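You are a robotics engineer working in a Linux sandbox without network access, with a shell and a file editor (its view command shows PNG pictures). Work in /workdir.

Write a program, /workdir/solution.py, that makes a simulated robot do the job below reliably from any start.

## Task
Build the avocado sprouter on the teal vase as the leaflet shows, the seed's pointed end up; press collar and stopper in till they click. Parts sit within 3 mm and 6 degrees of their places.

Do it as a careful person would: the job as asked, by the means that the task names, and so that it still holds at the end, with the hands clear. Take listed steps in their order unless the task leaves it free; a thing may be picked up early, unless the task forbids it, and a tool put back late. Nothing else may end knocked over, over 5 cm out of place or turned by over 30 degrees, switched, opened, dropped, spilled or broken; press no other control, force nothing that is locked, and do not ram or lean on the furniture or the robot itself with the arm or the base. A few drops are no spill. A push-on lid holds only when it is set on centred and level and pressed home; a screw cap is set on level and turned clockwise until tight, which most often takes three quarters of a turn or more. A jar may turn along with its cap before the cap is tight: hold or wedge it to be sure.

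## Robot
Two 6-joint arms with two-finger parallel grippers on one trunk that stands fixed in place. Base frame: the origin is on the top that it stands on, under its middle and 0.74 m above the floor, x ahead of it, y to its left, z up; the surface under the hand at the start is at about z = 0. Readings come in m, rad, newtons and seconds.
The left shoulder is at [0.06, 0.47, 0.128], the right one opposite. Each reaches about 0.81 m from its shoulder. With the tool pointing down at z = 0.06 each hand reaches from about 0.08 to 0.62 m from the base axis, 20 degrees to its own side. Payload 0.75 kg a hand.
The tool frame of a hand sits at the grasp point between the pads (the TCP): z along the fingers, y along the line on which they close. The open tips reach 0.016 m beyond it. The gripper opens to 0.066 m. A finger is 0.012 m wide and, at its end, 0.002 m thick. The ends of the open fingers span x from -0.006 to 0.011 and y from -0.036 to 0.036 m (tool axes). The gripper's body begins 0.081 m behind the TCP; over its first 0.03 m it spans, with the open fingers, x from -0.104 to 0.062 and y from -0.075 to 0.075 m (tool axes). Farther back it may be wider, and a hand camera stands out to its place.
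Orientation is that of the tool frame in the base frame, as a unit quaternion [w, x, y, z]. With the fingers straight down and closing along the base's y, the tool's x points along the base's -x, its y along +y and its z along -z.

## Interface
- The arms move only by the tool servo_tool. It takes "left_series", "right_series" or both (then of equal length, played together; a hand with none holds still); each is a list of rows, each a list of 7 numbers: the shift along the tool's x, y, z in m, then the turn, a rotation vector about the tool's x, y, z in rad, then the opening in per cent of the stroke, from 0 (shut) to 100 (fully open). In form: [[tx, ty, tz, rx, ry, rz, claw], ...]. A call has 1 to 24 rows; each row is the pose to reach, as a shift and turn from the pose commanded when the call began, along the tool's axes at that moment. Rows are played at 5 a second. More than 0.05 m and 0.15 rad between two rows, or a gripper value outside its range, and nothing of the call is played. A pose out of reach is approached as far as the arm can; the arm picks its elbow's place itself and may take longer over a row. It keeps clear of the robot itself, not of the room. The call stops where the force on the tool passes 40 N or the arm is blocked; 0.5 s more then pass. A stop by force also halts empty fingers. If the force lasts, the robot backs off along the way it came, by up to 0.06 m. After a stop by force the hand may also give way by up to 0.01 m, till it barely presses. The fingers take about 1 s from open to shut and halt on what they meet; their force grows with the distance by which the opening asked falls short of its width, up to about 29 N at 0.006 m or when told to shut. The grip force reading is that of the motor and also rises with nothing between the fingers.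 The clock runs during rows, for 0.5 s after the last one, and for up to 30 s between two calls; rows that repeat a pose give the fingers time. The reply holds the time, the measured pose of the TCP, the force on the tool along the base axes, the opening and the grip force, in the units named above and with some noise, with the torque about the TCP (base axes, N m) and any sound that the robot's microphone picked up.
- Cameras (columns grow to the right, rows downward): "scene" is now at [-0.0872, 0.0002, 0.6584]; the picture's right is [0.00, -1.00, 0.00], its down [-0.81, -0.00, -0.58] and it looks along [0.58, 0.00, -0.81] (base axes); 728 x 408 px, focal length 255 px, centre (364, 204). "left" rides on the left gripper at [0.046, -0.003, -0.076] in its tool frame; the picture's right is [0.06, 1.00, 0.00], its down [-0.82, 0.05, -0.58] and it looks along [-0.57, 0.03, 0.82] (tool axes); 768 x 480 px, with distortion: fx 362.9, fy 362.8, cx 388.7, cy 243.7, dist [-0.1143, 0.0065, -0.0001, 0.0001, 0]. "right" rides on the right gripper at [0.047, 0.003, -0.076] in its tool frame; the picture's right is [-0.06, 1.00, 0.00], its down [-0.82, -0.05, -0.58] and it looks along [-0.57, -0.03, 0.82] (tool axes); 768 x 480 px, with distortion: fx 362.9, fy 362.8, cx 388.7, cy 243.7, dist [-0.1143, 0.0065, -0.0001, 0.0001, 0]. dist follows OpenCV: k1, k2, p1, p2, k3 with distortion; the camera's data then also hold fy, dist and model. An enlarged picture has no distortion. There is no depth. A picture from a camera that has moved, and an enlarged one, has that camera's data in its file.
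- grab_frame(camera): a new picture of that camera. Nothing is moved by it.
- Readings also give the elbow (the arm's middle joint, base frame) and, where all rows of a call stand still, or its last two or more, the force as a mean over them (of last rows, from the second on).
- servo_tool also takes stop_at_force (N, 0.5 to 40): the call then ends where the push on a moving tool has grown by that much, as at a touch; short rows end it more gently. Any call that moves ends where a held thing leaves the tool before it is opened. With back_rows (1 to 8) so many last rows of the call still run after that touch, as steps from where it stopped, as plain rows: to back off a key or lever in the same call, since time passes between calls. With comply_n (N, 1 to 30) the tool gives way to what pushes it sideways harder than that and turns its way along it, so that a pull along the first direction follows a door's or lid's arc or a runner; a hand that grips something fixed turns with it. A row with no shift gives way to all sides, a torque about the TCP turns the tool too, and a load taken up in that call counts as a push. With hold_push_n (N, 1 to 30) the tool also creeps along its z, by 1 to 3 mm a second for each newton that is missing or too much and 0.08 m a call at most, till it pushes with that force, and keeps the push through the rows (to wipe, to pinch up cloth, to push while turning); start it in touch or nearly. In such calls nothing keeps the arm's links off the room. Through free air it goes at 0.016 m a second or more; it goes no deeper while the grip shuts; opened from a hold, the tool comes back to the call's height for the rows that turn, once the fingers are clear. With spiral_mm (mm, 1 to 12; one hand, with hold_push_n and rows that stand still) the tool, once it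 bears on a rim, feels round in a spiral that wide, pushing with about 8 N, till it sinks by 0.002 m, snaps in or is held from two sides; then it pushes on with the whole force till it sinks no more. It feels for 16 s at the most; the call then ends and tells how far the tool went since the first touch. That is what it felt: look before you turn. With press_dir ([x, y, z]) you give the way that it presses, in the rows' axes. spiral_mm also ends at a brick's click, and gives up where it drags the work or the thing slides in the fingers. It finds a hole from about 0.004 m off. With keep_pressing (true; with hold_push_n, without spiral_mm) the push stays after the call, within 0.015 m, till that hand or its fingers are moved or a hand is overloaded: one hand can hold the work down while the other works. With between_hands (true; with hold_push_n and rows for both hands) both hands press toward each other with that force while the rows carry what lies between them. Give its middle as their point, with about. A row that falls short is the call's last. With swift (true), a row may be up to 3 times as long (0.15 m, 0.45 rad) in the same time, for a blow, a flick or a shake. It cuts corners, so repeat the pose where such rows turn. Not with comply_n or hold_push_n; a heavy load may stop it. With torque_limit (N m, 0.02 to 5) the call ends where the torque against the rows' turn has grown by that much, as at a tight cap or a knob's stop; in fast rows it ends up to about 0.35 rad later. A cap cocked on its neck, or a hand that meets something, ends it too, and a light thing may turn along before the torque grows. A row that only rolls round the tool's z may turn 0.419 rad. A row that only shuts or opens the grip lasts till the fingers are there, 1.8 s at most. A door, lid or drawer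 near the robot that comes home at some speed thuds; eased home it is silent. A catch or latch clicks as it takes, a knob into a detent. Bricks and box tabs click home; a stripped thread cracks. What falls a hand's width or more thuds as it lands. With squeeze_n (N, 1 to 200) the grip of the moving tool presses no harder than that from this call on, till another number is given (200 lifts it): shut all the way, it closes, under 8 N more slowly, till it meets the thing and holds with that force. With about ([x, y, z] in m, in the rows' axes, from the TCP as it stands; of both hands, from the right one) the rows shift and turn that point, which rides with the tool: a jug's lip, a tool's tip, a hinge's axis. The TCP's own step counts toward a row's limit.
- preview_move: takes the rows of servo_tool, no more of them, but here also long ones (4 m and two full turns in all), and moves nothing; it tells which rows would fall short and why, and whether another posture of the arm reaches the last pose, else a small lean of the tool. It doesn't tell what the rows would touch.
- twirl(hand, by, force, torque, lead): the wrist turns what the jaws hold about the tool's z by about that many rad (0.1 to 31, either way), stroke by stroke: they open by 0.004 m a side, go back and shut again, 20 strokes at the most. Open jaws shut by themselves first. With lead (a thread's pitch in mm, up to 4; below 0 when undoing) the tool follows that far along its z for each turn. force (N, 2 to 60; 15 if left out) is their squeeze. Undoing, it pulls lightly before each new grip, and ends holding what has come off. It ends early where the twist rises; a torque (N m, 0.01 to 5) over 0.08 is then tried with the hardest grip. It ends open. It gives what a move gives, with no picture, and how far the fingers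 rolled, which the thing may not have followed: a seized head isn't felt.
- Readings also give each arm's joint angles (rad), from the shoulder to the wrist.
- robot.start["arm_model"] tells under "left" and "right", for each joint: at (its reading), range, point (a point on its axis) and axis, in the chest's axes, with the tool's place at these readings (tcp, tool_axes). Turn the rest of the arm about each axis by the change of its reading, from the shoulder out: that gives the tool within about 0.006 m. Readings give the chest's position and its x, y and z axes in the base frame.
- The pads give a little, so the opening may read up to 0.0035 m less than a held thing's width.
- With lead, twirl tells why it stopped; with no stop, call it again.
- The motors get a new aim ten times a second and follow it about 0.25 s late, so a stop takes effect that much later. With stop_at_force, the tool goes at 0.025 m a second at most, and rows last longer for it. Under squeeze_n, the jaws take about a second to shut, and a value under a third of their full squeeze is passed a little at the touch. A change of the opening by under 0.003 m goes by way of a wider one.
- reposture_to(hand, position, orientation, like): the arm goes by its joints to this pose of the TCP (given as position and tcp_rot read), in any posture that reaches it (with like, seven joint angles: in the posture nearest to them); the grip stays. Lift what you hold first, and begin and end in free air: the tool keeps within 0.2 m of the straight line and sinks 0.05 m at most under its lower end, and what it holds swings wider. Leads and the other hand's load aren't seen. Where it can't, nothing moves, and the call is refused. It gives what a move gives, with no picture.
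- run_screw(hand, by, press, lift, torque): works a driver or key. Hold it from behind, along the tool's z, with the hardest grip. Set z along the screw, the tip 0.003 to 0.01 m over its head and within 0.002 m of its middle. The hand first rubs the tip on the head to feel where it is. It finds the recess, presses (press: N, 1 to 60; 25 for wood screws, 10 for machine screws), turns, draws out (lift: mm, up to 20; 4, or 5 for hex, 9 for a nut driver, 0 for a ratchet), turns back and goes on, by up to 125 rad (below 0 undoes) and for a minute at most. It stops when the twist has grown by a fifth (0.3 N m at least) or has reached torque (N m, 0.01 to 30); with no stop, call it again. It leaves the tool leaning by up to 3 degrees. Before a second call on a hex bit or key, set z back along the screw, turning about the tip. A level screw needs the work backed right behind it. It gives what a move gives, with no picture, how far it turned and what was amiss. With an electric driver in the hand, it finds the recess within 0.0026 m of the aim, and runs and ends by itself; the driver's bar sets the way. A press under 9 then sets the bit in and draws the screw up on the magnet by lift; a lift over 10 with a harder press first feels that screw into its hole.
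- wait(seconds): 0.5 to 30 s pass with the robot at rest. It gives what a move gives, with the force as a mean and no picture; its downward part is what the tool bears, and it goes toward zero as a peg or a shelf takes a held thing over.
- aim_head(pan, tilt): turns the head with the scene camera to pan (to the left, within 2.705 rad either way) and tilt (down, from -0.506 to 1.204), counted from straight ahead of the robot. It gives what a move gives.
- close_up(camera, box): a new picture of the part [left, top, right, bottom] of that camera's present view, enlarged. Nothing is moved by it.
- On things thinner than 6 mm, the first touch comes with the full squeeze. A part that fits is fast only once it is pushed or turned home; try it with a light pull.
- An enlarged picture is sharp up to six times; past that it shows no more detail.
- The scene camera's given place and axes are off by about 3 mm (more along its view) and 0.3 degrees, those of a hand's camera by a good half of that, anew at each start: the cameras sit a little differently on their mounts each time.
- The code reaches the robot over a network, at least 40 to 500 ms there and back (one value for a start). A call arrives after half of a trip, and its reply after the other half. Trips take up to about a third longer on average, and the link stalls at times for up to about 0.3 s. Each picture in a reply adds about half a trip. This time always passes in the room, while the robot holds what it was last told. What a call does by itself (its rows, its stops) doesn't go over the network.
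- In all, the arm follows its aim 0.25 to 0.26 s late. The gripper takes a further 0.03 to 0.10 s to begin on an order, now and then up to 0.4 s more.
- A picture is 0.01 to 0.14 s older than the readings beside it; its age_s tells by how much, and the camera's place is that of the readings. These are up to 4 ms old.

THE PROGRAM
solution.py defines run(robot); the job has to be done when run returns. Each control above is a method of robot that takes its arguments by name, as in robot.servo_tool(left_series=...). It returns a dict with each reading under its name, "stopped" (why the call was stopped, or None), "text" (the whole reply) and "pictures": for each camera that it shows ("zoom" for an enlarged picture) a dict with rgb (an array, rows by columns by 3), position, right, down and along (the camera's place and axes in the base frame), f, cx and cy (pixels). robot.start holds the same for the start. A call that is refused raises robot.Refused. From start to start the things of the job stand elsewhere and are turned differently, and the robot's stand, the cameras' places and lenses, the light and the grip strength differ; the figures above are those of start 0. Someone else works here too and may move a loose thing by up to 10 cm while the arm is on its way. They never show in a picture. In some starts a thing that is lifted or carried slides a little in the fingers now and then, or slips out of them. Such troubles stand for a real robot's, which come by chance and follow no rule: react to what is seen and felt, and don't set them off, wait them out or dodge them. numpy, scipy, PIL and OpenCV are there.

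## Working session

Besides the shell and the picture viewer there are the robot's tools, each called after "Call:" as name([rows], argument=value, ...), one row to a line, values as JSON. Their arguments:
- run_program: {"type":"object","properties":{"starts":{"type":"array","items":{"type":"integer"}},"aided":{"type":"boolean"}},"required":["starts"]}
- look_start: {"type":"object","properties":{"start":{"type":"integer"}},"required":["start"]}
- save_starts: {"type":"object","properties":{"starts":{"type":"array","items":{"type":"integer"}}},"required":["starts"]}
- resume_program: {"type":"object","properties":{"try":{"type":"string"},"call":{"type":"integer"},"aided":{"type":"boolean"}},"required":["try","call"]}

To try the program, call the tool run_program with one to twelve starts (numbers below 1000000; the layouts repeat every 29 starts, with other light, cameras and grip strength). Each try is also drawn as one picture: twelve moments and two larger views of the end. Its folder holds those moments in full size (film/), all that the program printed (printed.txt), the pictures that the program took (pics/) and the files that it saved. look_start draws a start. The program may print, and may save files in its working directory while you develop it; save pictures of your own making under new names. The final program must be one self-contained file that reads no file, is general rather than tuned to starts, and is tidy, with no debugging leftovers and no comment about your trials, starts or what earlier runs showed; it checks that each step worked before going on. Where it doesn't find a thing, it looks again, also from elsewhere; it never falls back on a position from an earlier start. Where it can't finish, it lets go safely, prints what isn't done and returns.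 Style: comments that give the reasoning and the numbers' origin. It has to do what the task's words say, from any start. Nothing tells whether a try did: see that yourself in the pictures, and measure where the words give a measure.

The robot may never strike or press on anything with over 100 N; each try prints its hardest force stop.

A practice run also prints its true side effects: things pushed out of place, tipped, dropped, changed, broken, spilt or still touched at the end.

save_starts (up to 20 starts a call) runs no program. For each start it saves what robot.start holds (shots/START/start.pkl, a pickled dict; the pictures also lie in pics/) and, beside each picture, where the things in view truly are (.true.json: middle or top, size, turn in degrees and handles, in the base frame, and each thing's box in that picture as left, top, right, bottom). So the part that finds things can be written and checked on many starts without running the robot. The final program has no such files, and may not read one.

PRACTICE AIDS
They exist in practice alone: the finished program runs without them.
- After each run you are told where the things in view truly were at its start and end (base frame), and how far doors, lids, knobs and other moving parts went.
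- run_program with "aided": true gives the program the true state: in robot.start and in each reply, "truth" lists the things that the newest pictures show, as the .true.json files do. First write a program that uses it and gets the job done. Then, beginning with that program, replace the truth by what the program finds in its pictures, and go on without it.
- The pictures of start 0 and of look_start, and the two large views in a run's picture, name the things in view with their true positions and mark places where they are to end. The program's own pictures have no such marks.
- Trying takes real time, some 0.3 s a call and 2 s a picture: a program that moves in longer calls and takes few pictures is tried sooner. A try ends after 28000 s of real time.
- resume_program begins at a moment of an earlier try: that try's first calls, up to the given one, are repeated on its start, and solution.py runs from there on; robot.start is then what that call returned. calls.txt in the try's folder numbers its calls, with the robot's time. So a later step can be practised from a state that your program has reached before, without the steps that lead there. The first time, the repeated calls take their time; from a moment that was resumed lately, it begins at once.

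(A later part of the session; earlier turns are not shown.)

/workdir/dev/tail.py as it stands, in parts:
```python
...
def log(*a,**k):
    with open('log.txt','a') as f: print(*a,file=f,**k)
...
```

```bash
cd /workdir; sed -n 335,375p runs/079_start321/log.txt | grep -v "^ *q " | cut -c1-200; ls runs/079_start321 | head -20; for d in runs/07[0-9]_* runs/06[3-9]_*; do [ -f $d/log.txt ] && echo $d $(grep -h "seed check" $d/log.txt | head -1 | cut -c1-60); done | awk '{$2="";$3="";print}' | column -c 200
```

```text
  peck seed 0.0006 0.0011
   lower [ 0.5 -1.1 14.6] tilt 0.3 push -0.6 1
    nudge [-0.3  0.6 -3. ] err [0.4 0.8 2.9] want [  0.    0.   10.6   1.4 -13.1] got [ 0.3 -0.9  3.6 -0.7 -9.9] F [ 1.4 11.3  3.1]
   lower [ 0.7  0.2 14.5] tilt 0.6 push 1.1 1
    nudge [-0.3 -0.1 -3. ] err [-0.3 -0.2  1.9] want [ 0.   0.   9.8  1.4 -9.3] got [-0.3 -1.2  5.5  3.4 -4.1] F [1.2 9.2 2.2]
   lower [ 0.1 -0.  13.4] tilt 0.6 push 0.0 1
    nudge [-0.  0. -3.] err [-0.2 -0.1 -0.5] want [  0.    0.   10.1   0.1 -10.4] got [  0.1   0.1  11.4   0.6 -11. ] F [1.2 9.2 2.3]
   lower [-0.2 -0.2  9.8] tilt 0.6 push 0.0 1
    nudge [ 0.1  0.1 -3. ] err [-0.3 -0.2  0.7] want [  0.    0.   10.2  -0.4 -11. ] got [ 0.  -1.1  9.6  0.7 -9.2] F [ 1.3 10.   2.6]
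   lower [-0.4 -0.3  7.6] tilt 0.7 push 0.0 1
    nudge [ 0.2  0.2 -3. ] err [-0.1  0.1 -3.9] want [  0.    0.   10.4  -0.9 -11.7] got [ -0.3  -0.   23.7  -0.  -26.3] F [ 1.9 12.1  1.2]
   lower [-0.3 -0.1  0.6] tilt 0.8 push -0.8 1
      refit 0.96 0.93
  load [ 0.  -0.  -0.1] [ 0.1 -0.  -0. ] 0.96 0.0308 | mine [150.4  88.2 149.5] 0.8
      refit 0.63 0.66
  seat cradle [150.4  88.7   0.2] 0.63 [ 0.   0.1 -0. ] 0.84 | mine [150.4  89.  126.3] 0.0
  resight [-0.3 -0.1  4.6] [-0.1 -0.5  4.5]
    nudge [ 0.  -0.1 -1.9] err [-0.1 -0.4  0.2] want [ 0.   0.   6.3 -0.3 -6.6] got [ 0.  -1.4  7.9  0.  -6.3] F [ 1.7 11.7  1. ]
   lower [-0.2 -1.   2.8] tilt 0.8 push -1.0 1
    nudge [ 0.1  0.5 -2.8] err [-0.1  0.1  3.2] want [  0.    0.   10.1  -0.4 -13.4] got [ 0.1 -0.3  0.  -0.1 -2.8] F [ 2.  10.2  2.2]
   lower [-0.2 -0.4  3.2] tilt 0.9 push 0.2 1
    nudge [ 0.1  0.2 -3. ] err [ 0.1  0.9 -0.5] want [  0.    0.   10.5  -0.5 -12.5] got [  0.4  -1.   15.3  -1.6 -21.7] F [ 2.2 10.9  3. ]
   lower [-0.   0.7 -0.4] tilt 1.3 push 0.0 1
      refit 0.6 0.59
  seat cradle [150.3  88.2  -0.1] 0.6 [ 0.1  0.6 -0.1] 0.88 | mine [150.3  88.9 126. ] 0.0
      refit 0.93 0.63
  set [0.3 1.  0. ] [0. 0.] 0.96 | mine [150.6  89.9 144.7] 0.0
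  route right 0.1 0.025 3 3 1
big_140522497576368.npy
big_140522497576848.npy
big_140522497577424.npy
big_140522497579536.npy
big_140522497579920.npy
big_140522497580304.npy
big_140522497582128.npy
big_140522497582512.npy
big_140522497584912.npy
big_140522497585296.npy
big_140522497586160.npy
big_140522841168880.npy
calls.txt
dbg_013_find.jpg
dbg_013_find.pkl
dbg_014_find.jpg
dbg_014_find.pkl
dbg_015_find.jpg
dbg_015_find.pkl
dbg_016_find.jpgbash: column: command not found
```

```bash
cd /workdir; cat src/60_room.py
```

```text
# ------------------------------------------------------------------ keeping clear

TRAY_HALF = np.array([90, 120]) * MM
TRAY_FLOOR, TRAY_RIM, TRAY_WALL = 5 * MM, 14.5 * MM, 4 * MM
LEAFLET_WIDTH, LEAFLET_DEPTH, LEAFLET_TOP, LEAFLET_SLOPE = 0.42, 0.2, 0.265, 60 * DEG
# The table stands in a corner of the room; these are the nearest that its walls may be.
WALL_AHEAD, WALL_RIGHT = 0.61, -0.605
# Joints with the hand high over the arm's own side of the table, out of the head's view.
PARKED = np.array([0, -0.45, 1.55, 0, 1.7, 0])
# Drawn in with the upper arm upright, which keeps the elbow off the wall at any turn of the waist.
TUCKED = np.array([0, -0.15, 1.75, 0, 1.6, 0])
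STRAY = 0.1  # how far someone else may move a loose thing
POLE_FOOT, ARM_FOOT = 0.055, 0.11
POLE = np.array([[0, 0, 0], [-0.13, 0, 0.65]])  # the mast that carries the head
# Balls (x, y, z, radius in mm) round the gripper's rail, its camera, the bracket opposite
# and its motor, in the tool frame; read off pictures of the hand.
GRIPPER = np.array(
    [(x, y, -92, 17) for x in (-20, -2, 16) for y in range(-62, 63, 25)]
    + [(51, 0, -84, 14), (-80, 0, -122, 33), (-45, 0, -135, 18)]
    + [(0, 0, z, 36) for z in (-130, -165, -200)]) * MM


def box_gap(local, half):
    """Signed distance to a box about the origin, in any number of dimensions."""
    beyond = np.abs(local) - half
    return length(np.maximum(beyond, 0)) + np.minimum(beyond.max(-1), 0)


def drum_gap(points, foot, axis, radius, height):
    along = (points - foot) @ axis
    out = length(points - foot - along[..., None] * axis)
    return box_gap(np.stack([out, along - height / 2], -1), [radius, height / 2])


def rod_gap(points, start, end, radius):
    share = np.clip((points - start) @ (end - start) / length(end - start) ** 2, 0, 1)
    return length(points - start - share[..., None] * (end - start)) - radius


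def finger_balls(opening):
    """Points along the edges of both fingers, closest at the tips, and their carriages."""
    shares = np.array([0, 0.08, 0.17, 0.3, 0.45, 0.62, 0.8, 1])[:, None, None]
    points = (FINGER[:4] + shares * (FINGER[4:8] - FINGER[:4])).reshape(-1, 3)
    balls = np.r_[np.c_[points, np.zeros(len(points))],
                  np.array([(-10, 10, -65, 17), (15, 10, -65, 17)]) * MM] + [0, opening / 2, 0, 0]
    return np.r_[balls, balls * [1, -1, 1, 1]]


def body_balls(body):
    """Points round a body's foot, waist and top."""
    ring = heading(np.arange(8) * np.pi / 4) @ swing(UP, body.axis).T * body.shape.radius
    points = np.concatenate([ring + body.at(share * body.shape.height) for share in (0, 0.5, 1)])
    return np.c_[points, np.zeros(len(points))]


def crossings(a, b):
    """Postures by which an arm may cross from a to b: in an arch, or drawn in while it swings."""
    for lift, fold in ((0, 0), (0.1, 0), (0.25, 0), (0.25, 0.25), (0.5, 0.4)):
        yield np.array([(a + b) / 2 + [0, -lift, fold, 0, 0, 0]])
    for posture in (PARKED, TUCKED):
        ends = np.array([np.r_[q[0], posture[1:5], (a[5] + b[5]) / 2] for q in (a, b)])
        yield from (ends.mean(0, keepdims=True), ends[:1], ends[1:], ends)


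class Room:
    """What is known to stand on the table, and how near an arm comes to it."""

    def __init__(self, arms):
        self.arms = arms
        self.bodies = {}  # by shape; a held part is its arm's load instead
        self.built = []  # the parts that are on the vase
        self.tray = None  # its middle and its axes
        self.leaflet = None  # the middle of its front edge and its axes
        self.shunned = []  # hand poses from which a step has failed
        self.doubted = []  # finds that have come to nothing

    def enter(self, body):
        """Note where a part is or, for a pile, all of its members."""
        if isinstance(body.shape, Pile):
            for shape, member in body.shape.members.items():
                self.bodies[shape] = Body(shape, body.at(member.p[2]))
        else:
            self.bodies[body.shape] = body

    def where(self, shape):
        if shape not in self.bodies:
            raise Setback(f"the {shape.name} was not found")
        return self.bodies[shape]

    def credit(self, body):
        """A find's score. A faint one loses by each time that it has come to nothing, or else
        a chance match would be believed again and again."""
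        doubts = sum(other.shape is body.shape and length(other.middle - body.middle) < 25 * MM
                     for other in self.doubted)
        return body.score - 0.08 * doubts * (body.score < SURE)

    def pile(self):
        return Body(Pile(self.built), self.where(VASE).p * [1, 1, 0])

    def seat(self, shape):
        """The part in its place."""
        support, height = SEATS[shape]
        return Body(shape, self.where(support).at(height))

    def loose(self):
        """The parts that lie about, in the leaflet's order."""
        return [self.bodies[shape] for shape in PARTS[len(self.built):] if shape in self.bodies]

    def perched(self):
        """Those of them that are on the vase without being in their seats."""
        return [body for body in self.loose() if body.middle[2] > VASE.height - 0.02]

    def loads(self):
        return [arm.load.carried(*arm.pose) for arm in self.arms if arm.load]

    def lacks(self, shape):
        """Whether a thing is not found yet, or so faintly that a better match may turn up."""
        return (shape not in [*self.bodies, *(load.shape for load in self.loads())]
                or any(body.shape is shape and body.score < 0.9 * SURE for body in self.loose()))

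    def near(self, shape, point):
        """The other things that could hide a part at this point."""
        return [body for body in self.bodies.values()
                if body.shape is not shape and length(body.middle - point) < 0.25]

    def beyond_tray(self, points):
        if self.tray is None:
            return 1 + 0 * points[..., 2]
        return box_gap(((points - self.tray[0]) @ self.tray[1])[..., :2], TRAY_HALF)

    def floor(self, points):
        """The height of what a part at these points stands on."""
        return TRAY_FLOOR * (self.beyond_tray(points) < 0)

    def wall_gap(self, points):
        """Distance to the walls. The leaflet stands wholly in front of the one ahead."""
        rear = 0 if self.leaflet is None else self.leaflet[0][0] + LEAFLET_DEPTH
        return np.minimum(max(WALL_AHEAD, rear) - points[..., 0], points[..., 1] - WALL_RIGHT)

    def gaps(self, points, skip=(), stray=0.0):
        """Distance from points to the nearest thing other than the table and the arms' links."""
        gaps = [self.wall_gap(points),
                drum_gap(points, POLE[0], UP, POLE_FOOT, 0.035), rod_gap(points, *POLE, 0.035)]
        for arm in self.arms:
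            foot = arm.shoulder * [1, 1, 0]
            gaps += [drum_gap(points, foot, UP, ARM_FOOT, 0.012),
                     drum_gap(points, foot, UP, 0.075, 0.15)]
        for shape, body in self.bodies.items():
            if shape not in skip:
                gaps += [drum_gap(points, body.at(low), body.axis, radius, high - low)
                         for radius, low, high in shape.drums]
            if stray:
                gaps.append(drum_gap(points, body.middle * [1, 1, 0], UP, shape.radius + stray,
                                     body.surface()[:, 2].max() - 15 * MM))
        # The tray is found to within some 2.5 mm, and its wall counts that much thicker each way.
        across_rim = np.stack([self.beyond_tray(points) + TRAY_WALL / 2, points[..., 2]], -1)
        gaps.append(box_gap(across_rim, [TRAY_WALL / 2 + 2.5 * MM, TRAY_RIM]))
        if self.leaflet is not None:
            local = (points - self.leaflet[0]) @ self.leaflet[1]
            gaps.append(np.maximum(
                local @ [-np.sin(LEAFLET_SLOPE), 0, np.cos(LEAFLET_SLOPE)],
                box_gap(local - [LEAFLET_DEPTH / 2, 0, 0],
                        [LEAFLET_DEPTH / 2, LEAFLET_WIDTH / 2, LEAFLET_TOP])))
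        return np.min(gaps, 0)

    @staticmethod
    def balls(arm, q, opening, load=None):
        """For each row of true joints, the middles of balls that hold arm, hand and load,
        and their radii."""
        # The fingers are placed to a millimetre; the rest is given 6 mm more.
        in_hand = np.concatenate([finger_balls(opening), GRIPPER + [0, 0, 0, 6 * MM]]
                                 + ([body_balls(load)] if load else []))
        joints, axes, tool = arm.frames(q)
        hand = joints[..., 3:, :] + in_hand[:, :3] @ np.swapaxes(tool, -1, -2)
        shares = np.linspace(0.2, 1, 6)[:, None]
        links = [joints[..., i:i + 1, :] * (1 - shares) + joints[..., i + 1:i + 2, :] * shares
                 for i in (0, 1)]
        # The upper arm's lower half stands over its own foot and can meet nothing.
        # Its top is crooked; the crook stands out behind the elbow and is 15 cm wide.
        crook = arm.shoulder + (about_z(q[..., :1]) @ about_y(q[..., 1:2]))[..., 2] * arm.links[0]
        corners = [middle + axes[..., 1:2, :] * [[-0.055], [0.055]]
                   for middle in (crook, joints[..., 1:2, :])]
        points = np.concatenate([hand, links[0][..., 3:, :], links[1], *corners], -2)
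        return points, np.r_[in_hand[:, 3], [0.045] * 9, [0.025] * 4]

    def ball_gaps(self, arm, q, opening, load=None, skip=(), stray=0.0):
        points, radii = self.balls(arm, q, opening, load)
        gaps = np.minimum(self.gaps(points, skip, stray), points[..., 2] - self.floor(points))
        for other in self.arms:
            if other is not arm:  # it is always parked while this one works
                joints = other.frames(PARKED)[0]
                for start, end, radius in zip(joints, joints[1:], (0.05, 0.05, 0.11)):
                    gaps = np.minimum(gaps, rod_gap(points, start, end, radius))
        return gaps - radii

    def clearance(self, arm, q, stray=0.0):
        """The least gap round the arm and its hand as that now is. With stray, things may
        have been moved by that much, and the load may have slid."""
        load = arm.load
        if load and stray:
            load = Body(load.shape, load.p + [0, 0, slippage(load.shape)], load.axis)
        return self.ball_gaps(arm, q, max(arm.opening, arm.width), load, (), stray).min(-1)

    def admits(self, arm, q, margin):
        return (arm.leeway(q) > 0) & (self.clearance(arm, q) > margin)

    @staticmethod
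    def guard_gap(arm, q):
        """How far the hand is from the zones round its arm's foot and the mast, which the
        robot keeps it out of. They go by the readings, and are mapped to about a centimetre
        with preview_move."""
        p, R = arm.nominal.forward(arm.read_joints(q))
        balls = np.r_[finger_balls(STROKE), GRIPPER]
        points = p[..., None, :] + balls[:, :3] @ np.swapaxes(R, -1, -2)
        gaps = [drum_gap(points, arm.nominal.shoulder * [1, 1, 0], UP, 0.108, 0.095),
                drum_gap(points, POLE[0], UP, 0.05, 0.066), rod_gap(points, *POLE, 0.044)]
        return (np.min(gaps, 0) - balls[:, 3]).min(-1)

    def shafts(self, arm, q):
        """Clear straight ways up from q, of several lengths. Where there are not 10 cm to
        rise, or that leads along the mast or a wall, they go back along the fingers or aslant."""
        (p, R), runs, openness = arm.forward(q), [], []
        for way in (UP, -R[:, 2], *(UP + 0.6 * heading(np.arange(6) * np.pi / 3))):
            path = np.r_[[q], arm.inverse(p + np.outer(np.arange(1, 26) * 0.01, way), R)]
            gaps, leeway = self.clearance(arm, path), arm.leeway(path)
            # Close to a thing or to a joint's end, a shaft only has to come no closer.
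            clear = (gaps > min(gaps[0] - MM, 5 * MM)) & (leeway > min(leeway[0] - 0.01, 0))
            runs.append(path[:np.cumprod(clear).sum()])
            openness.append(gaps[min(len(runs[-1]), 14) - 1])
        first = np.argmax([min(len(run), 10) for run in runs])
        chosen = {first} if openness[first] > 25 * MM else {first, np.argmax(openness)}
        return [runs[i][:count] for i in chosen
                for count in np.unique(np.minimum([1, 3, 6, 10, 14, 19, 26], len(runs[i])))]

    def passable(self, arm, postures, stray, margin):
        """Whether the way through these postures keeps the margin. Where the gap is less at
        an end, it has to widen from there, to the full margin within 8 cm."""
        for step in (0.3, 0.03):  # most ways already fail the coarse look
            path = between(postures, step)
            gaps = self.clearance(arm, path, stray)
            run = np.r_[0, np.cumsum(length(np.diff(arm.forward(path)[0], axis=0)))] / 0.08
            ramps = np.minimum(gaps[0] + margin * run, gaps[-1] + margin * (run[-1] - run))
            if (gaps < np.clip(ramps - MM, 0 if stray else -np.inf, margin)).any():
                return False
        return True

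    def route(self, arm, goal):
        """The shortest clear way found to the true joints goal, and its speed. Its first leg
        goes up and across, and its second comes down."""
        ways = [(up, np.array([up[-1], *vias, down[-1]]), down[::-1])
                for up, down in product(self.shafts(arm, arm.joints), self.shafts(arm, goal))
                for vias in crossings(up[-1], down[-1]) if arm.leeway(vias).min() > 0]

        def effort(way):
            """The way's length; a load is best carried low, from where a fall does least harm."""
            p = arm.forward(np.r_[way[0][:1], way[1], way[2][-1:]])[0]
            return length(np.diff(p, axis=0)) @ (1 + bool(arm.load) * 10 * (p[1:, 2] + p[:-1, 2]))

        ways.sort(key=effort)
        # Where it can, the arm passes over all places that a thing may have been moved to.
        # At speed the soft joints cut corners by up to 2 cm, so a narrower way is gone slower.
        for stray, margin in ((STRAY, 25 * MM), (0, 25 * MM), (0, 12 * MM), (0, 6 * MM)):
            for up, across, down in ways:
                if self.passable(arm, across, stray, margin):
                    log("  route", arm.side, stray, margin, len(up), len(across), len(down))  # DEBUG
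                    return np.r_[up, across], down, 6 * margin
        raise Setback(f"no clear way for the {arm.side} arm")
```

```bash
cd /workdir; cat src/80_scout.py
```

```text
# ------------------------------------------------------------------ looking round

# Reach, height, yaw off the arm's line and pitch for calibration, and the least turn of the
# waist outwards. They set each joint well apart and keep the camera steeply over the grain.
CALIBRATION_POSES = ((0.30, 0.16, 0, -25, -15), (0.26, 0.14, 20, -25, -85),
                     (0.34, 0.19, -60, -20, -85), (0.44, 0.12, 55, -10, -85),
                     (0.52, 0.10, 0, 12, -85))
# Reach and turn of the waist from which a hand sees what the head cannot.
LOOKOUTS = ((0.30, -80), (0.44, -60), (0.44, -35), (0.34, -5))
# The ways in which a part that has not gone into its seat may lean.
LEANINGS = np.concatenate([heading(np.arange(ways) * 2 * np.pi / ways) * angle * DEG for angle, ways
                           in ((0, 1), (11, 6), (24, 8), (42, 10), (64, 12), (88, 12))])


class Scout:
    """Keeps the room's picture of the table up to date."""

    def __init__(self, link):
        self.link = link
        self.arms = [Arm(link, "left"), Arm(link, "right")]
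        self.room = Room(self.arms)
        self.calibration = self.overview = None

    def go(self, arm, goal, wary=False):
        """Move to the true joints goal; a wary arm looks again before it comes down."""
        arm.bend(JOINT_LOW[2] - 0.15)  # only a stop leaves an arm that far out of its range
        across, down, speed = self.room.route(arm, goal)
        if wary:
            arm.follow(across, speed)
            self.confirm(arm)
            arm.follow(down, speed / 2)
        else:
            arm.follow(np.r_[across, down], speed)

    def park(self, arm):
        if np.abs(arm.joints - PARKED).max() > 0.15:
            self.go(arm, PARKED)

    def zoom(self, points):
        """The head's enlarged picture of these points."""
        pixels = self.overview.project(np.array(points))
        low = np.clip(pixels.min(0), 0, self.overview.size - 20)
        high = np.clip(pixels.max(0), low + 20, self.overview.size)
        return self.calibration.correct(self.link.picture("scene", [*low, *high]))

    def zoom_on(self, *bodies):
        points = np.concatenate([body.surface() for body in bodies])
        margin = self.overview.R @ [0.045, 0.045, 0]
        return self.zoom(np.r_[points - margin, points + margin])

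    def confirm(self, arm=None):
        """Make sure that all that the head or this hand can see is still where it was."""
        room = self.room
        things = [room.pile(), *room.loose()]
        view = self.zoom_on(*things)
        cameras = [(view, self.zoom_on)]
        if arm is not None:
            points, radii = room.balls(arm, arm.joints, arm.width, arm.load)
            for point, pixel, radius in zip(points, view.project(points), radii + 15 * MM):
                cv2.circle(view.open, np.int32(np.clip(pixel, -9999, 9999)),
                           int(radius * view.scale(point)), 0, -1)
            cameras.append((arm.look(), arm.look_at))
        for thing in things:
            others, scores = [other for other in things + room.loads() if other is not thing], []
            for view, enlarge in cameras:
                if max(scores, default=0) < FOUND and thing.share_seen(view, others) > 0.8:
                    scores.append(fit(thing, [view], 2 * MM, DEG, others=others).score)
                    log("  confirm", thing.shape.name, enlarge.__name__, round(scores[-1], 2))  # DEBUG
                    if scores[-1] < FOUND:
                        closer = enlarge(thing)
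                        scores.append(refit(thing, [closer], MM, DEG, [0 * UP], others).score)
            if max(scores, default=1) < FOUND:
                for view, enlarge in cameras:  # DEBUG
                    show(view, things, "gone_" + enlarge.__name__)  # DEBUG
                room.doubted.append(thing)
                raise Setback(f"the {thing.shape.name} is no longer where it was")

    def recognise(self, guess, view, reach):
        """How a loose part lies near the guess: the way of resting that fits the view best."""
        shape = guess.shape
        others, pixel = self.room.near(shape, guess.middle), view.project(guess.middle)
        # The seed cannot stand on its point.
        ends = [UP, -UP] if shape in PARTS and shape is not SEED else [UP]
        sides = heading(np.arange(36) * 10 * DEG) if shape in PARTS else []
        if shape in SLANTS:
            sides = np.r_[sides, unit(sides + np.tan(SLANTS[shape]) * UP)]
        guesses = slide([resting(shape, view, pixel, self.room, axis) for axis in (*ends, *sides)],
                        view, reach, others)
        guesses[len(ends):] = sorted(guesses[len(ends):], key=score_of)[-4:]
        found = []
        for body in guesses + ([guess] if guess.score else []):
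            # A part may stand a few degrees aslant, with its rim on the tray's.
            lean = np.array([3, 3, 0] if abs(body.axis[2]) > 0.7 else [4, 4, 10]) * DEG
            body = fit(body, [view], np.array([2, 2, 0.7]) * MM, lean, others=others)
            found.append(vouched(body, view, others))
        log("   ", shape.name, [round(b.score, 2) for b in found])  # DEBUG
        # Upright is likeliest; and from afar, the seed looks much the same when it lies end on.
        favour = 0.12 if shape is SEED else 0.05
        best = max(found, key=lambda body: body.score + favour * (body.axis[2] > 0.5))
        if best.score < 0.7 * FOUND or shape not in PARTS:
            return best
        return tumbled(best, partial(resting, shape, view, pixel, self.room), view, reach, others)

    def at_seat(self, shape, view):
        """How the part sits at its seat, going by this view."""
        seat = self.room.seat(shape)
        others = self.room.near(shape, seat.p)
        return vouched(refit(seat, [view], 1.5 * MM, 2 * DEG, LEANINGS, others), view, others)

    def on_pile(self, shape, view):
        """How the part sits at its seat or, after a fall, anywhere else on the pile's top."""
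        seat = self.room.seat(shape)

        def placed(axis, lift):
            if shape is DOME:  # it stays up there only over the seed, within 40 degrees of upright
                axis = unit(axis + 1.5 * UP)
            return Body(shape, seat.middle + lift * UP - axis * shape.height / 2, axis)

        return tumbled(self.at_seat(shape, view), placed, view, COLLAR.radius,
                       self.room.near(shape, seat.p))

    def take_stock(self, view):
        """Note which parts are on the vase still, as far as a view from afar can tell."""
        room = self.room
        while room.built:
            body = self.at_seat(room.built[-1], view)
            log("  stock", body.shape.name, round(body.score, 2), np.round((body.middle - room.seat(body.shape).middle) / MM, 1), truth(body))  # DEBUG
            if body.shape is SEED:  # too round to tell its lean from there
                body = Body(SEED, body.middle - SEED.height / 2 * UP, UP, body.score)
            if body.score > 0.7 * FOUND and seated(body, room.seat(body.shape), 3):
                return
            del room.bodies[room.built.pop()]

    def sightings(self, shape, plan, enlarge):
        """What closer pictures show where a thing may be: on the table, and then on the pile."""
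        room = self.room
        forms = [Pile(room.built), VASE] if shape is VASE and room.built else [shape]
        for pixel in spots(plan, shape, room):
            guess = resting(forms[0], plan, pixel, room)
            view = enlarge(guess)
            for form in forms:
                yield self.recognise(Body(form, guess.p), view, 25 * MM), view
        if shape in PARTS[len(room.built):][:1] and VASE in room.bodies:
            view = enlarge(room.seat(shape), Body(COLLAR, room.seat(shape).p))
            body = self.on_pile(shape, view)
            log("  perched?", shape.name, round(body.score, 2))  # DEBUG
            body.score -= 0.1  # the pile's edges and the leaflet's drawings behind it flatter it
            yield body, view

    def search(self, plan, enlarge):
        """Look in a plan for all that is not found yet; enlarge gives a closer picture."""
        room = self.room
        # Each thing that is found is left out of the search for the fainter ones after it.
        for shape in filter(room.lacks, (VASE, CRADLE, STOPPER, SEED, DOME, COLLAR)):
            best, proof = room.bodies.pop(shape, Body(shape, 0 * UP)), None
            for body, view in self.sightings(shape, plan, enlarge):
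                show(view, [body], "find")  # DEBUG
                if room.credit(body) > room.credit(best):
                    best, proof = body, view
                if best.score > SURE:
                    break
            if room.credit(best) > FOUND:
                log("  found", shape.name, np.round(best.axis, 2), round(best.score, 2), truth(best))  # DEBUG
                room.enter(best)
                if shape is VASE:
                    room.enter(room.pile())
                    self.take_stock(proof)

    def survey(self):
        """Find the leaflet, the tray, the vase and the loose parts with the head."""
        room = self.room
        plan = stitch([self.zoom([[x, y, 0] for x in xs for y in ys])
                       for xs in ((-0.09, 0.22), (0.2, 0.75))
                       for ys in ((-0.64, -0.28), (-0.3, 0.12), (0.1, 0.54))])
        # Between the two arms' feet most of what the head sees is table.
        middle = level_grid([0.05, -0.3], (30, 65), 10 * MM).reshape(-1, 3)
        plan.wood = self.calibration.wood["scene"] = wood_tint(plan, middle)
        room.bodies, room.leaflet = {}, None
        room.leaflet = find_leaflet(plan, open_table(plan, room))
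        room.tray = find_tray(plan, open_table(plan, room))
        self.search(plan, self.zoom_on)
        return plan

    def look_round(self):
        """Let the hands look from other sides for whatever the head has not found."""
        room = self.room
        for arm in self.arms[::-1]:
            for reach, waist in LOOKOUTS:
                yaw = np.sign(arm.shoulder[1]) * waist * DEG
                q = arm.inverse(arm.shoulder * [1, 1, 0] + heading(yaw) * reach + 0.2 * UP,
                                hand_axes(yaw, -12 * DEG))
                able = arm.calibrated and not arm.load and room.admits(arm, q, 0.03)
                if able and any(map(room.lacks, (VASE, *PARTS))):
                    arm.opening = STROKE
                    self.go(arm, q)
                    plan = stitch([arm.look()])
                    plan.wood = self.calibration.wood[arm.side]
                    self.search(plan, arm.look_at)
            self.park(arm)

    def over_grain(self, arm, reach, height, yaw, pitch, waist):
        """The joints for a calibration pose, with the waist turned to where it sees bare wood."""
        bearings = np.sign(arm.shoulder[1]) * np.arange(waist, 11, 5) * DEG
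        postures = arm.inverse(arm.shoulder * [1, 1, 0] + heading(bearings) * reach + height * UP,
                               hand_axes(bearings + yaw * DEG, pitch * DEG))
        postures = postures[self.room.admits(arm, postures, 0.04)]
        view, bare, wood = arm.mask_fingers(arm.lens), self.calibration.bare, []
        for view.p, view.R in zip(*arm.camera(arm.read_joints(postures))):
            wood.append(np.sum(view.shows(bare) & (length(bare - view.p) < 1.4 * view.p[2])))
        # The first bearings lead over the middle of the table, where the work is.
        return postures[np.argmax(np.array(wood) >= 0.7 * max(wood))] if wood else None

    def calibrate(self, arm):
        """Show the hand's camera the grain from several postures, if need be again from higher."""
        sighted = arm.sight_fingers()
        for rise, enough in ((0.0, 5), (0.06, 4)):
            for reach, height, *angles in CALIBRATION_POSES:
                q = self.over_grain(arm, reach, height + rise, *angles)
                if q is not None and self.calibration.learnt(arm) < enough:
                    with suppress(Setback):  # the other postures will do
                        self.go(arm, q)
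                        sighted = sighted or arm.sight_fingers()
                        self.calibration.learn(arm, arm.look())
        self.park(arm)

    def begin(self):
        """Raise the arms, find everything and calibrate the hands."""
        self.calibration = Calibration(self.arms)
        for arm in self.arms:
            arm.adopt(0 * ARM_DOUBT)
            arm.bend(JOINT_LOW[2] + 0.3)
            # The hand rises before it swings aside, but the upper arm leans no farther back
            # than upright for that, or its elbow would meet the wall.
            lift = np.clip(arm.joints[1], 0, 0.3)
            arm.follow([arm.joints - [0, lift, 0, 0, 0, 0], PARKED])
        self.link.call("aim_head", pan=0.0, tilt=1.1)
        self.overview = self.link.picture("scene")
        room, plan = self.room, self.survey()
        # The table top ends in the shade, a little short of the right wall.
        table = open_table(plan, room) & (plan.cells[..., 1] > WALL_RIGHT + 0.04)
        self.calibration.chart(plan, table & (room.beyond_tray(plan.cells) > 15 * MM))
        for arm in self.arms:
            self.calibrate(arm)
        for arm in self.arms:
            arm.calibrated = self.calibration.learnt(arm) >= 3
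        self.survey()  # again, for the head's camera is now calibrated too
        self.look_round()
```

```bash
cd /workdir; cat runs/*/printed.txt | grep -o "heard [a-z, A-Z]* stopped" | sort | uniq -c; grep -l crash runs/*/printed.txt; python3 - <<'E'
import glob,re,numpy as np
out=[]
for f in sorted(glob.glob('runs/0[5-7]*/log.txt')):
    t=open(f).read()
    m=re.findall(r'seed check \[([^\]]*)\]',t)
    if m:
        v=np.array(m[0].split(),float); out.append((round(float(np.hypot(*v[:2])),1),f))
out.sort()
print(len(out), np.percentile([o[0] for o in out],[50,75,90,97,100])); print(out[-8:])
E
```

```text
     30 heard None stopped stopped
      1 heard crash stopped
     57 heard pop stopped
    413 heard snap stopped
     50 heard snap, pop stopped
      7 heard thud stopped stopped
runs/079_start312/printed.txt
107 [0.7  1.1  1.54 2.   3.9 ]
[(1.8, 'runs/067_start268/log.txt'), (1.8, 'runs/078_start5/log.txt'), (1.9, 'runs/063_start222/log.txt'), (2.0, 'runs/073_start14/log.txt'), (2.0, 'runs/079_start319/log.txt'), (2.2, 'runs/063_start218/log.txt'), (2.6, 'runs/076_start12/log.txt'), (3.9, 'runs/060_start60/log.txt')]
```

```bash
cd /workdir; grep -n "^\[299\]" runs/079_start312/log.txt; awk '/^\[196\]/,/^\[228\]/' runs/079_start312/log.txt | grep -E "load|route|width|standoff|Setback|heard|found dome" | cut -c1-200; echo; awk '/^\[228\]/,/^\[299\]/' runs/079_start312/log.txt | grep -E "load|route|width|standoff|Setback|heard|found dome" | cut -c1-200; echo; awk '/^\[299\]/,/^\[322\]/' runs/079_start312/log.txt | grep -E "load|route|width|standoff|Setback|heard| q 32" | cut -c1-200; sed -n 318,326p runs/079_start312/calls.txt | cut -c1-260; cat src/85_plan.py
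```

```text
549:[299] dome left 0.41 pitch 18 [0.294 0.065 0.126]
  route right 0.1 0.025 1 3 6
  standoff [-0.6  0.   0.3] [ 0. -0.  1.] 0.81 | mine [ 250.  -320.4   41.7] 0.0
  width 0.0537
  load [-0.2  0.1 -0.3] [ 0.1 -0.  -0. ] 0.65 0.0537 | mine [ 247.6 -321.4   60.8] 0.6
  route right 0.1 0.025 14 3 3
[216]    heard None stopped stopped in row 9 (right hand): the held thing left the tool; the commanded pose is now the measured one
[216] Setback: the right arm was stopped: stopped in row 9 (right hand): the held thing left the tool; the commanded pose is now the measured one
  route right 0.1 0.025 1 3 1
  found dome [-0.97  0.24  0.  ] 0.79 | mine [ 168.7 -329.3   27.6] 89.9

  route right 0.1 0.025 1 3 1
  standoff [-0.3  0.3  0.2] [-0.97  0.24  0.01] 0.69 | mine [ 168.4 -329.    27.8] 89.7
  width 0.0525
  load [-5.9 -0.3  8.7] [  0.3 -27.   -0.3] 0.25 0.0002 | mine [ 177.8 -327.7   49.1] 67.3
[248] Setback: the dome slipped out of the fingers
  route right 0.1 0.025 1 3 1
[250]    heard None stopped stopped in row 5 (right hand): the held thing left the tool; the commanded pose is now the measured one
[250] Setback: the right arm was stopped: stopped in row 5 (right hand): the held thing left the tool; the commanded pose is now the measured one
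  route right 0.1 0.025 1 3 1
  found dome [-0.96  0.26  0.  ] 0.73 | mine [ 187.5 -354.9   27.4] 89.8
  route right 0.1 0.025 1 3 1
  standoff [-0.1 -0.4 -0.7] [-0.97  0.25 -0.  ] 0.76 | mine [ 187.4 -355.4   26.7] 90.2
  width 0.0525
  load [0.3 0.3 0.2] [-0.1 -0.6  0.2] 0.56 0.0525 | mine [ 188.4 -355.6   45.9] 89.5
  route right 0.1 0.025 6 3 6
  load [-0.1 -0.1 -0.1] [-0.2 -0.2  0.2] 0.51 0.0525 | mine [140.5 -78.1  92.5] 0.5
  route right 0.1 0.025 10 3 1

  route left 0.1 0.025 1 3 10
  standoff [ 0.7  0.8 -0.4] [-0.  0.  1.] 0.79 | mine [140.9 -79.1  41.4] 0.0
  width 0.0542
  load [-0.2  0.4  0. ] [ 0. -0. -0.] 0.62 0.0542 | mine [142.1 -79.4  52.6] 0.5
  route left 0.1 0.025 19 3 3
[321]    heard thud stopped stopped in row 12 (left hand): the held thing left the tool; the commanded pose is now the measured one
     q 321 [1.311, 0.401, 0.0, 0.956, 0.026, 1.496, 0.056] [-0.024, -0.452, 0.0, 1.562, 0.019, 1.672, 0.066] [-0.0178, -0.4688, 0.4225]
[321] Setback: the left arm was stopped: stopped in row 12 (left hand): the held thing left the tool; the commanded pose is now the measured one
[322]    heard crash stopped None
318 648.2 s servo_tool
319 649.3 s wait
320 649.5 s close_up
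321 654.4 s servo_tool
322 655.6 s servo_tool
323 661.2 s servo_tool
324 662.3 s servo_tool
325 662.4 s close_up
326 662.6 s close_up


# ------------------------------------------------------------------ choosing grips

YAWS = np.arange(24) * np.pi / 12
PITCHES = np.arange(-50, 56, 7.5) * DEG
ROLLS = np.arange(-45, 46, 15) * DEG
BEST_PITCH = 10 * DEG  # the camera sees down on the work, and a little under the held part
PITCH_SCOPE = 19 * DEG  # farther from that, the seat's rim leaves the picture

Move = namedtuple("Move", "cost arm R load target")


def jaws_for(shape):
    return min(STROKE, 2 * shape.radius + 16 * MM)


def held(shape, axis):
    """The part between the pads, with this axis in the tool frame."""
    height = TIP_HEIGHTS[shape] + ((PAD - FINGER[:2]) @ axis).max()
    return Body(shape, PAD - axis * height, axis)


def grip_place(body, R):
    """Where the TCP goes to take the body with the tool's axes R."""
    return body.p - R @ held(body.shape, R.T @ body.axis).p


def standoff(shape):
    """How far back along the fingers the hand is clear of a part."""
    return max(35 * MM, shape.height - TIP_HEIGHTS[shape] + 12 * MM)


def lift_over(room, target):
    """How high over its target a part's foot is clear of all that it goes into or over."""
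    tops = [body.at(body.shape.height)[2] for body in room.bodies.values()
            if body.shape is not target.shape and length((body.p - target.p)[:2]) < 25 * MM]
    return max(tops, default=target.p[2]) - target.p[2]


def strain(room, arm, p, R, shape, away):
    """What each hand pose costs, together with the pose that lies away from it."""
    cost = 0
    for place in (p, p + away):
        q = arm.inverse(place, R)
        # The fingers have to be clear both open and shut, or they might pinch the tray's rim too.
        gaps = np.min([room.ball_gaps(arm, q, opening, skip=[shape])
                       for opening in (jaws_for(shape), 2 * shape.radius)], 0)
        leeway = arm.leeway(q)
        crowding = (np.maximum(1 - gaps / (15 * MM), 0) ** 2).sum(-1) \
            + 30 * np.maximum(1 - room.guard_gap(arm, q) / (20 * MM), 0) ** 2
        cost = cost + np.where((gaps.min(-1) > 0.4 * MM) & (leeway > 0.05),
                               0.1 * crowding + 0.05 / np.maximum(leeway, 0.05)
                               + 0.2 * q[..., 3] ** 2 + 0.04 * q[..., 5] ** 2, np.inf)
    for place, axes in room.shunned:
        # The trace of the turn between two sets of axes is over 2.8 within 25 degrees.
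        cost = cost + 0.7 * (length(p - place) < 15 * MM) * ((R * axes).sum((-1, -2)) > 2.8)
    return cost


def best_setting(room, arm, load, target):
    """Cost and tool axes of the best way to set a held part at the target."""
    R = hand_axes(0.0, 0.0)
    if target.axis[2] > 0.5:
        R, spins = swing(R @ load.axis, target.axis) @ R, about_z(YAWS)
    else:
        level = unit(R @ load.axis * [1, 1, 0])
        R, spins = swing(R @ load.axis, level) @ R, about_z([bearing(target.axis) - bearing(level)])
    lean = abs(np.arctan2(R[0, 2], -R[2, 2]) - BEST_PITCH)
    blind = max(lean - PITCH_SCOPE, 0) * (target.p[2] > VASE.height / 2)
    R = spins @ R
    # A part that sits too deep in the fingers may sink its last 2.5 mm by itself.
    costs = strain(room, arm, target.middle - R @ load.middle + 2.5 * MM * UP, R, load.shape,
                   UP * (lift_over(room, target) + 20 * MM + slippage(load.shape)))
    return costs.min() + 2 * lean ** 2 + 50 * blind, R[np.argmin(costs)]


def grips(room, arm, body):
    """Cost and tool axes of the best grip for each way that the part can sit in the hand."""
    # The fingers close across the part's axis, and the hand may stand anywhere round that.
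    if abs(body.axis[2]) > 0.7:
        yaws, spins = [0.0], swing(np.sign(body.axis[2]) * UP, body.axis) @ about_z(YAWS)
    else:
        yaws, spins = [bearing(body.axis), bearing(-body.axis)], turn(np.outer(ROLLS, body.axis))
    for yaw in yaws:
        for pitch in PITCHES:
            R = spins @ hand_axes(yaw, pitch)
            places = np.array([grip_place(body, axes) for axes in R])
            costs = strain(room, arm, places, R, body.shape, -R[..., 2] * standoff(body.shape))
            if np.isfinite(costs.min()):
                yield costs.min(), R[np.argmin(costs)]


def free_spots(room, shape):
    """A few clear places on the table that both hands reach, the roomiest first."""
    spots = level_grid([0.1, -0.2], (16, 18), 0.02).reshape(-1, 3)
    spots = spots[room.beyond_tray(spots) > shape.radius + 15 * MM]
    # The gripper is some 4 cm wider at the height of the vase than a part is at its foot.
    space = np.minimum(room.gaps(spots + 0.02 * UP, [shape]),
                       room.gaps(spots + 0.1 * UP, [shape]) - 0.04)
    reach = np.max([length((spots - arm.shoulder)[:, :2]) for arm in room.arms], 0)
    worth = np.where(space > shape.radius + 8 * MM, np.minimum(space, 0.08) - 0.5 * reach, -9)
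    for _ in range(4):
        if worth.max() > -9:
            spot = spots[np.argmax(worth)]
            worth[length(spots - spot) < 0.07] = -9
            yield spot


def holds_on(room, body):
    """The ways to take a loose part, as moves that have no target yet."""
    return [Move(cost, arm, R, held(body.shape, R.T @ body.axis), None)
            for arm in room.arms if arm.calibrated for cost, R in grips(room, arm, body)]


def plan_move(room, holds, seat):
    """The best move of a part with one of these holds: to its seat or, where none serves for
    that, to a spot on the table from which one does, righting the part on the way."""

    def best(moves):
        return min(moves, key=lambda move: move.cost, default=Move(np.inf, *[None] * 4))

    def towards(target, choices):
        return best(hold._replace(target=target, cost=hold.cost
                                  + best_setting(room, hold.arm, hold.load, target)[0])
                    for hold in choices)

    def by_way_of(stop, target, extra):
        move = towards(stop, holds)
        if target and np.isfinite(move.cost):
            extra += towards(target, holds_on(room, stop)).cost
        return move._replace(cost=move.cost + extra)

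    moves = [towards(seat, holds)] if seat else []
    log("  direct", round(best(moves).cost, 2))  # DEBUG
    if holds and best(moves).cost > 2.5:  # two easy moves cost about that much together
        shape = holds[0].load.shape
        stands = [Body(shape, spot) for spot in free_spots(room, shape)]
        moves += [by_way_of(stand, seat, 1) for stand in stands]
        # No grip gives half a turn, and few give a quarter. So a part on its head, or one
        # that lies badly, is first laid down such that the next move can stand it up.
        for stand, axis in product(stands, heading(np.arange(6) * np.pi / 3)):
            if best(moves).cost > 12:
                side = Body(shape, stand.at(shape.radius) - axis * shape.height / 2, axis)
                moves.append(by_way_of(side, stand, 5))
    if not np.isfinite(best(moves).cost):
        raise Setback("no hold serves for the next part where it is")
    return best(moves)
```

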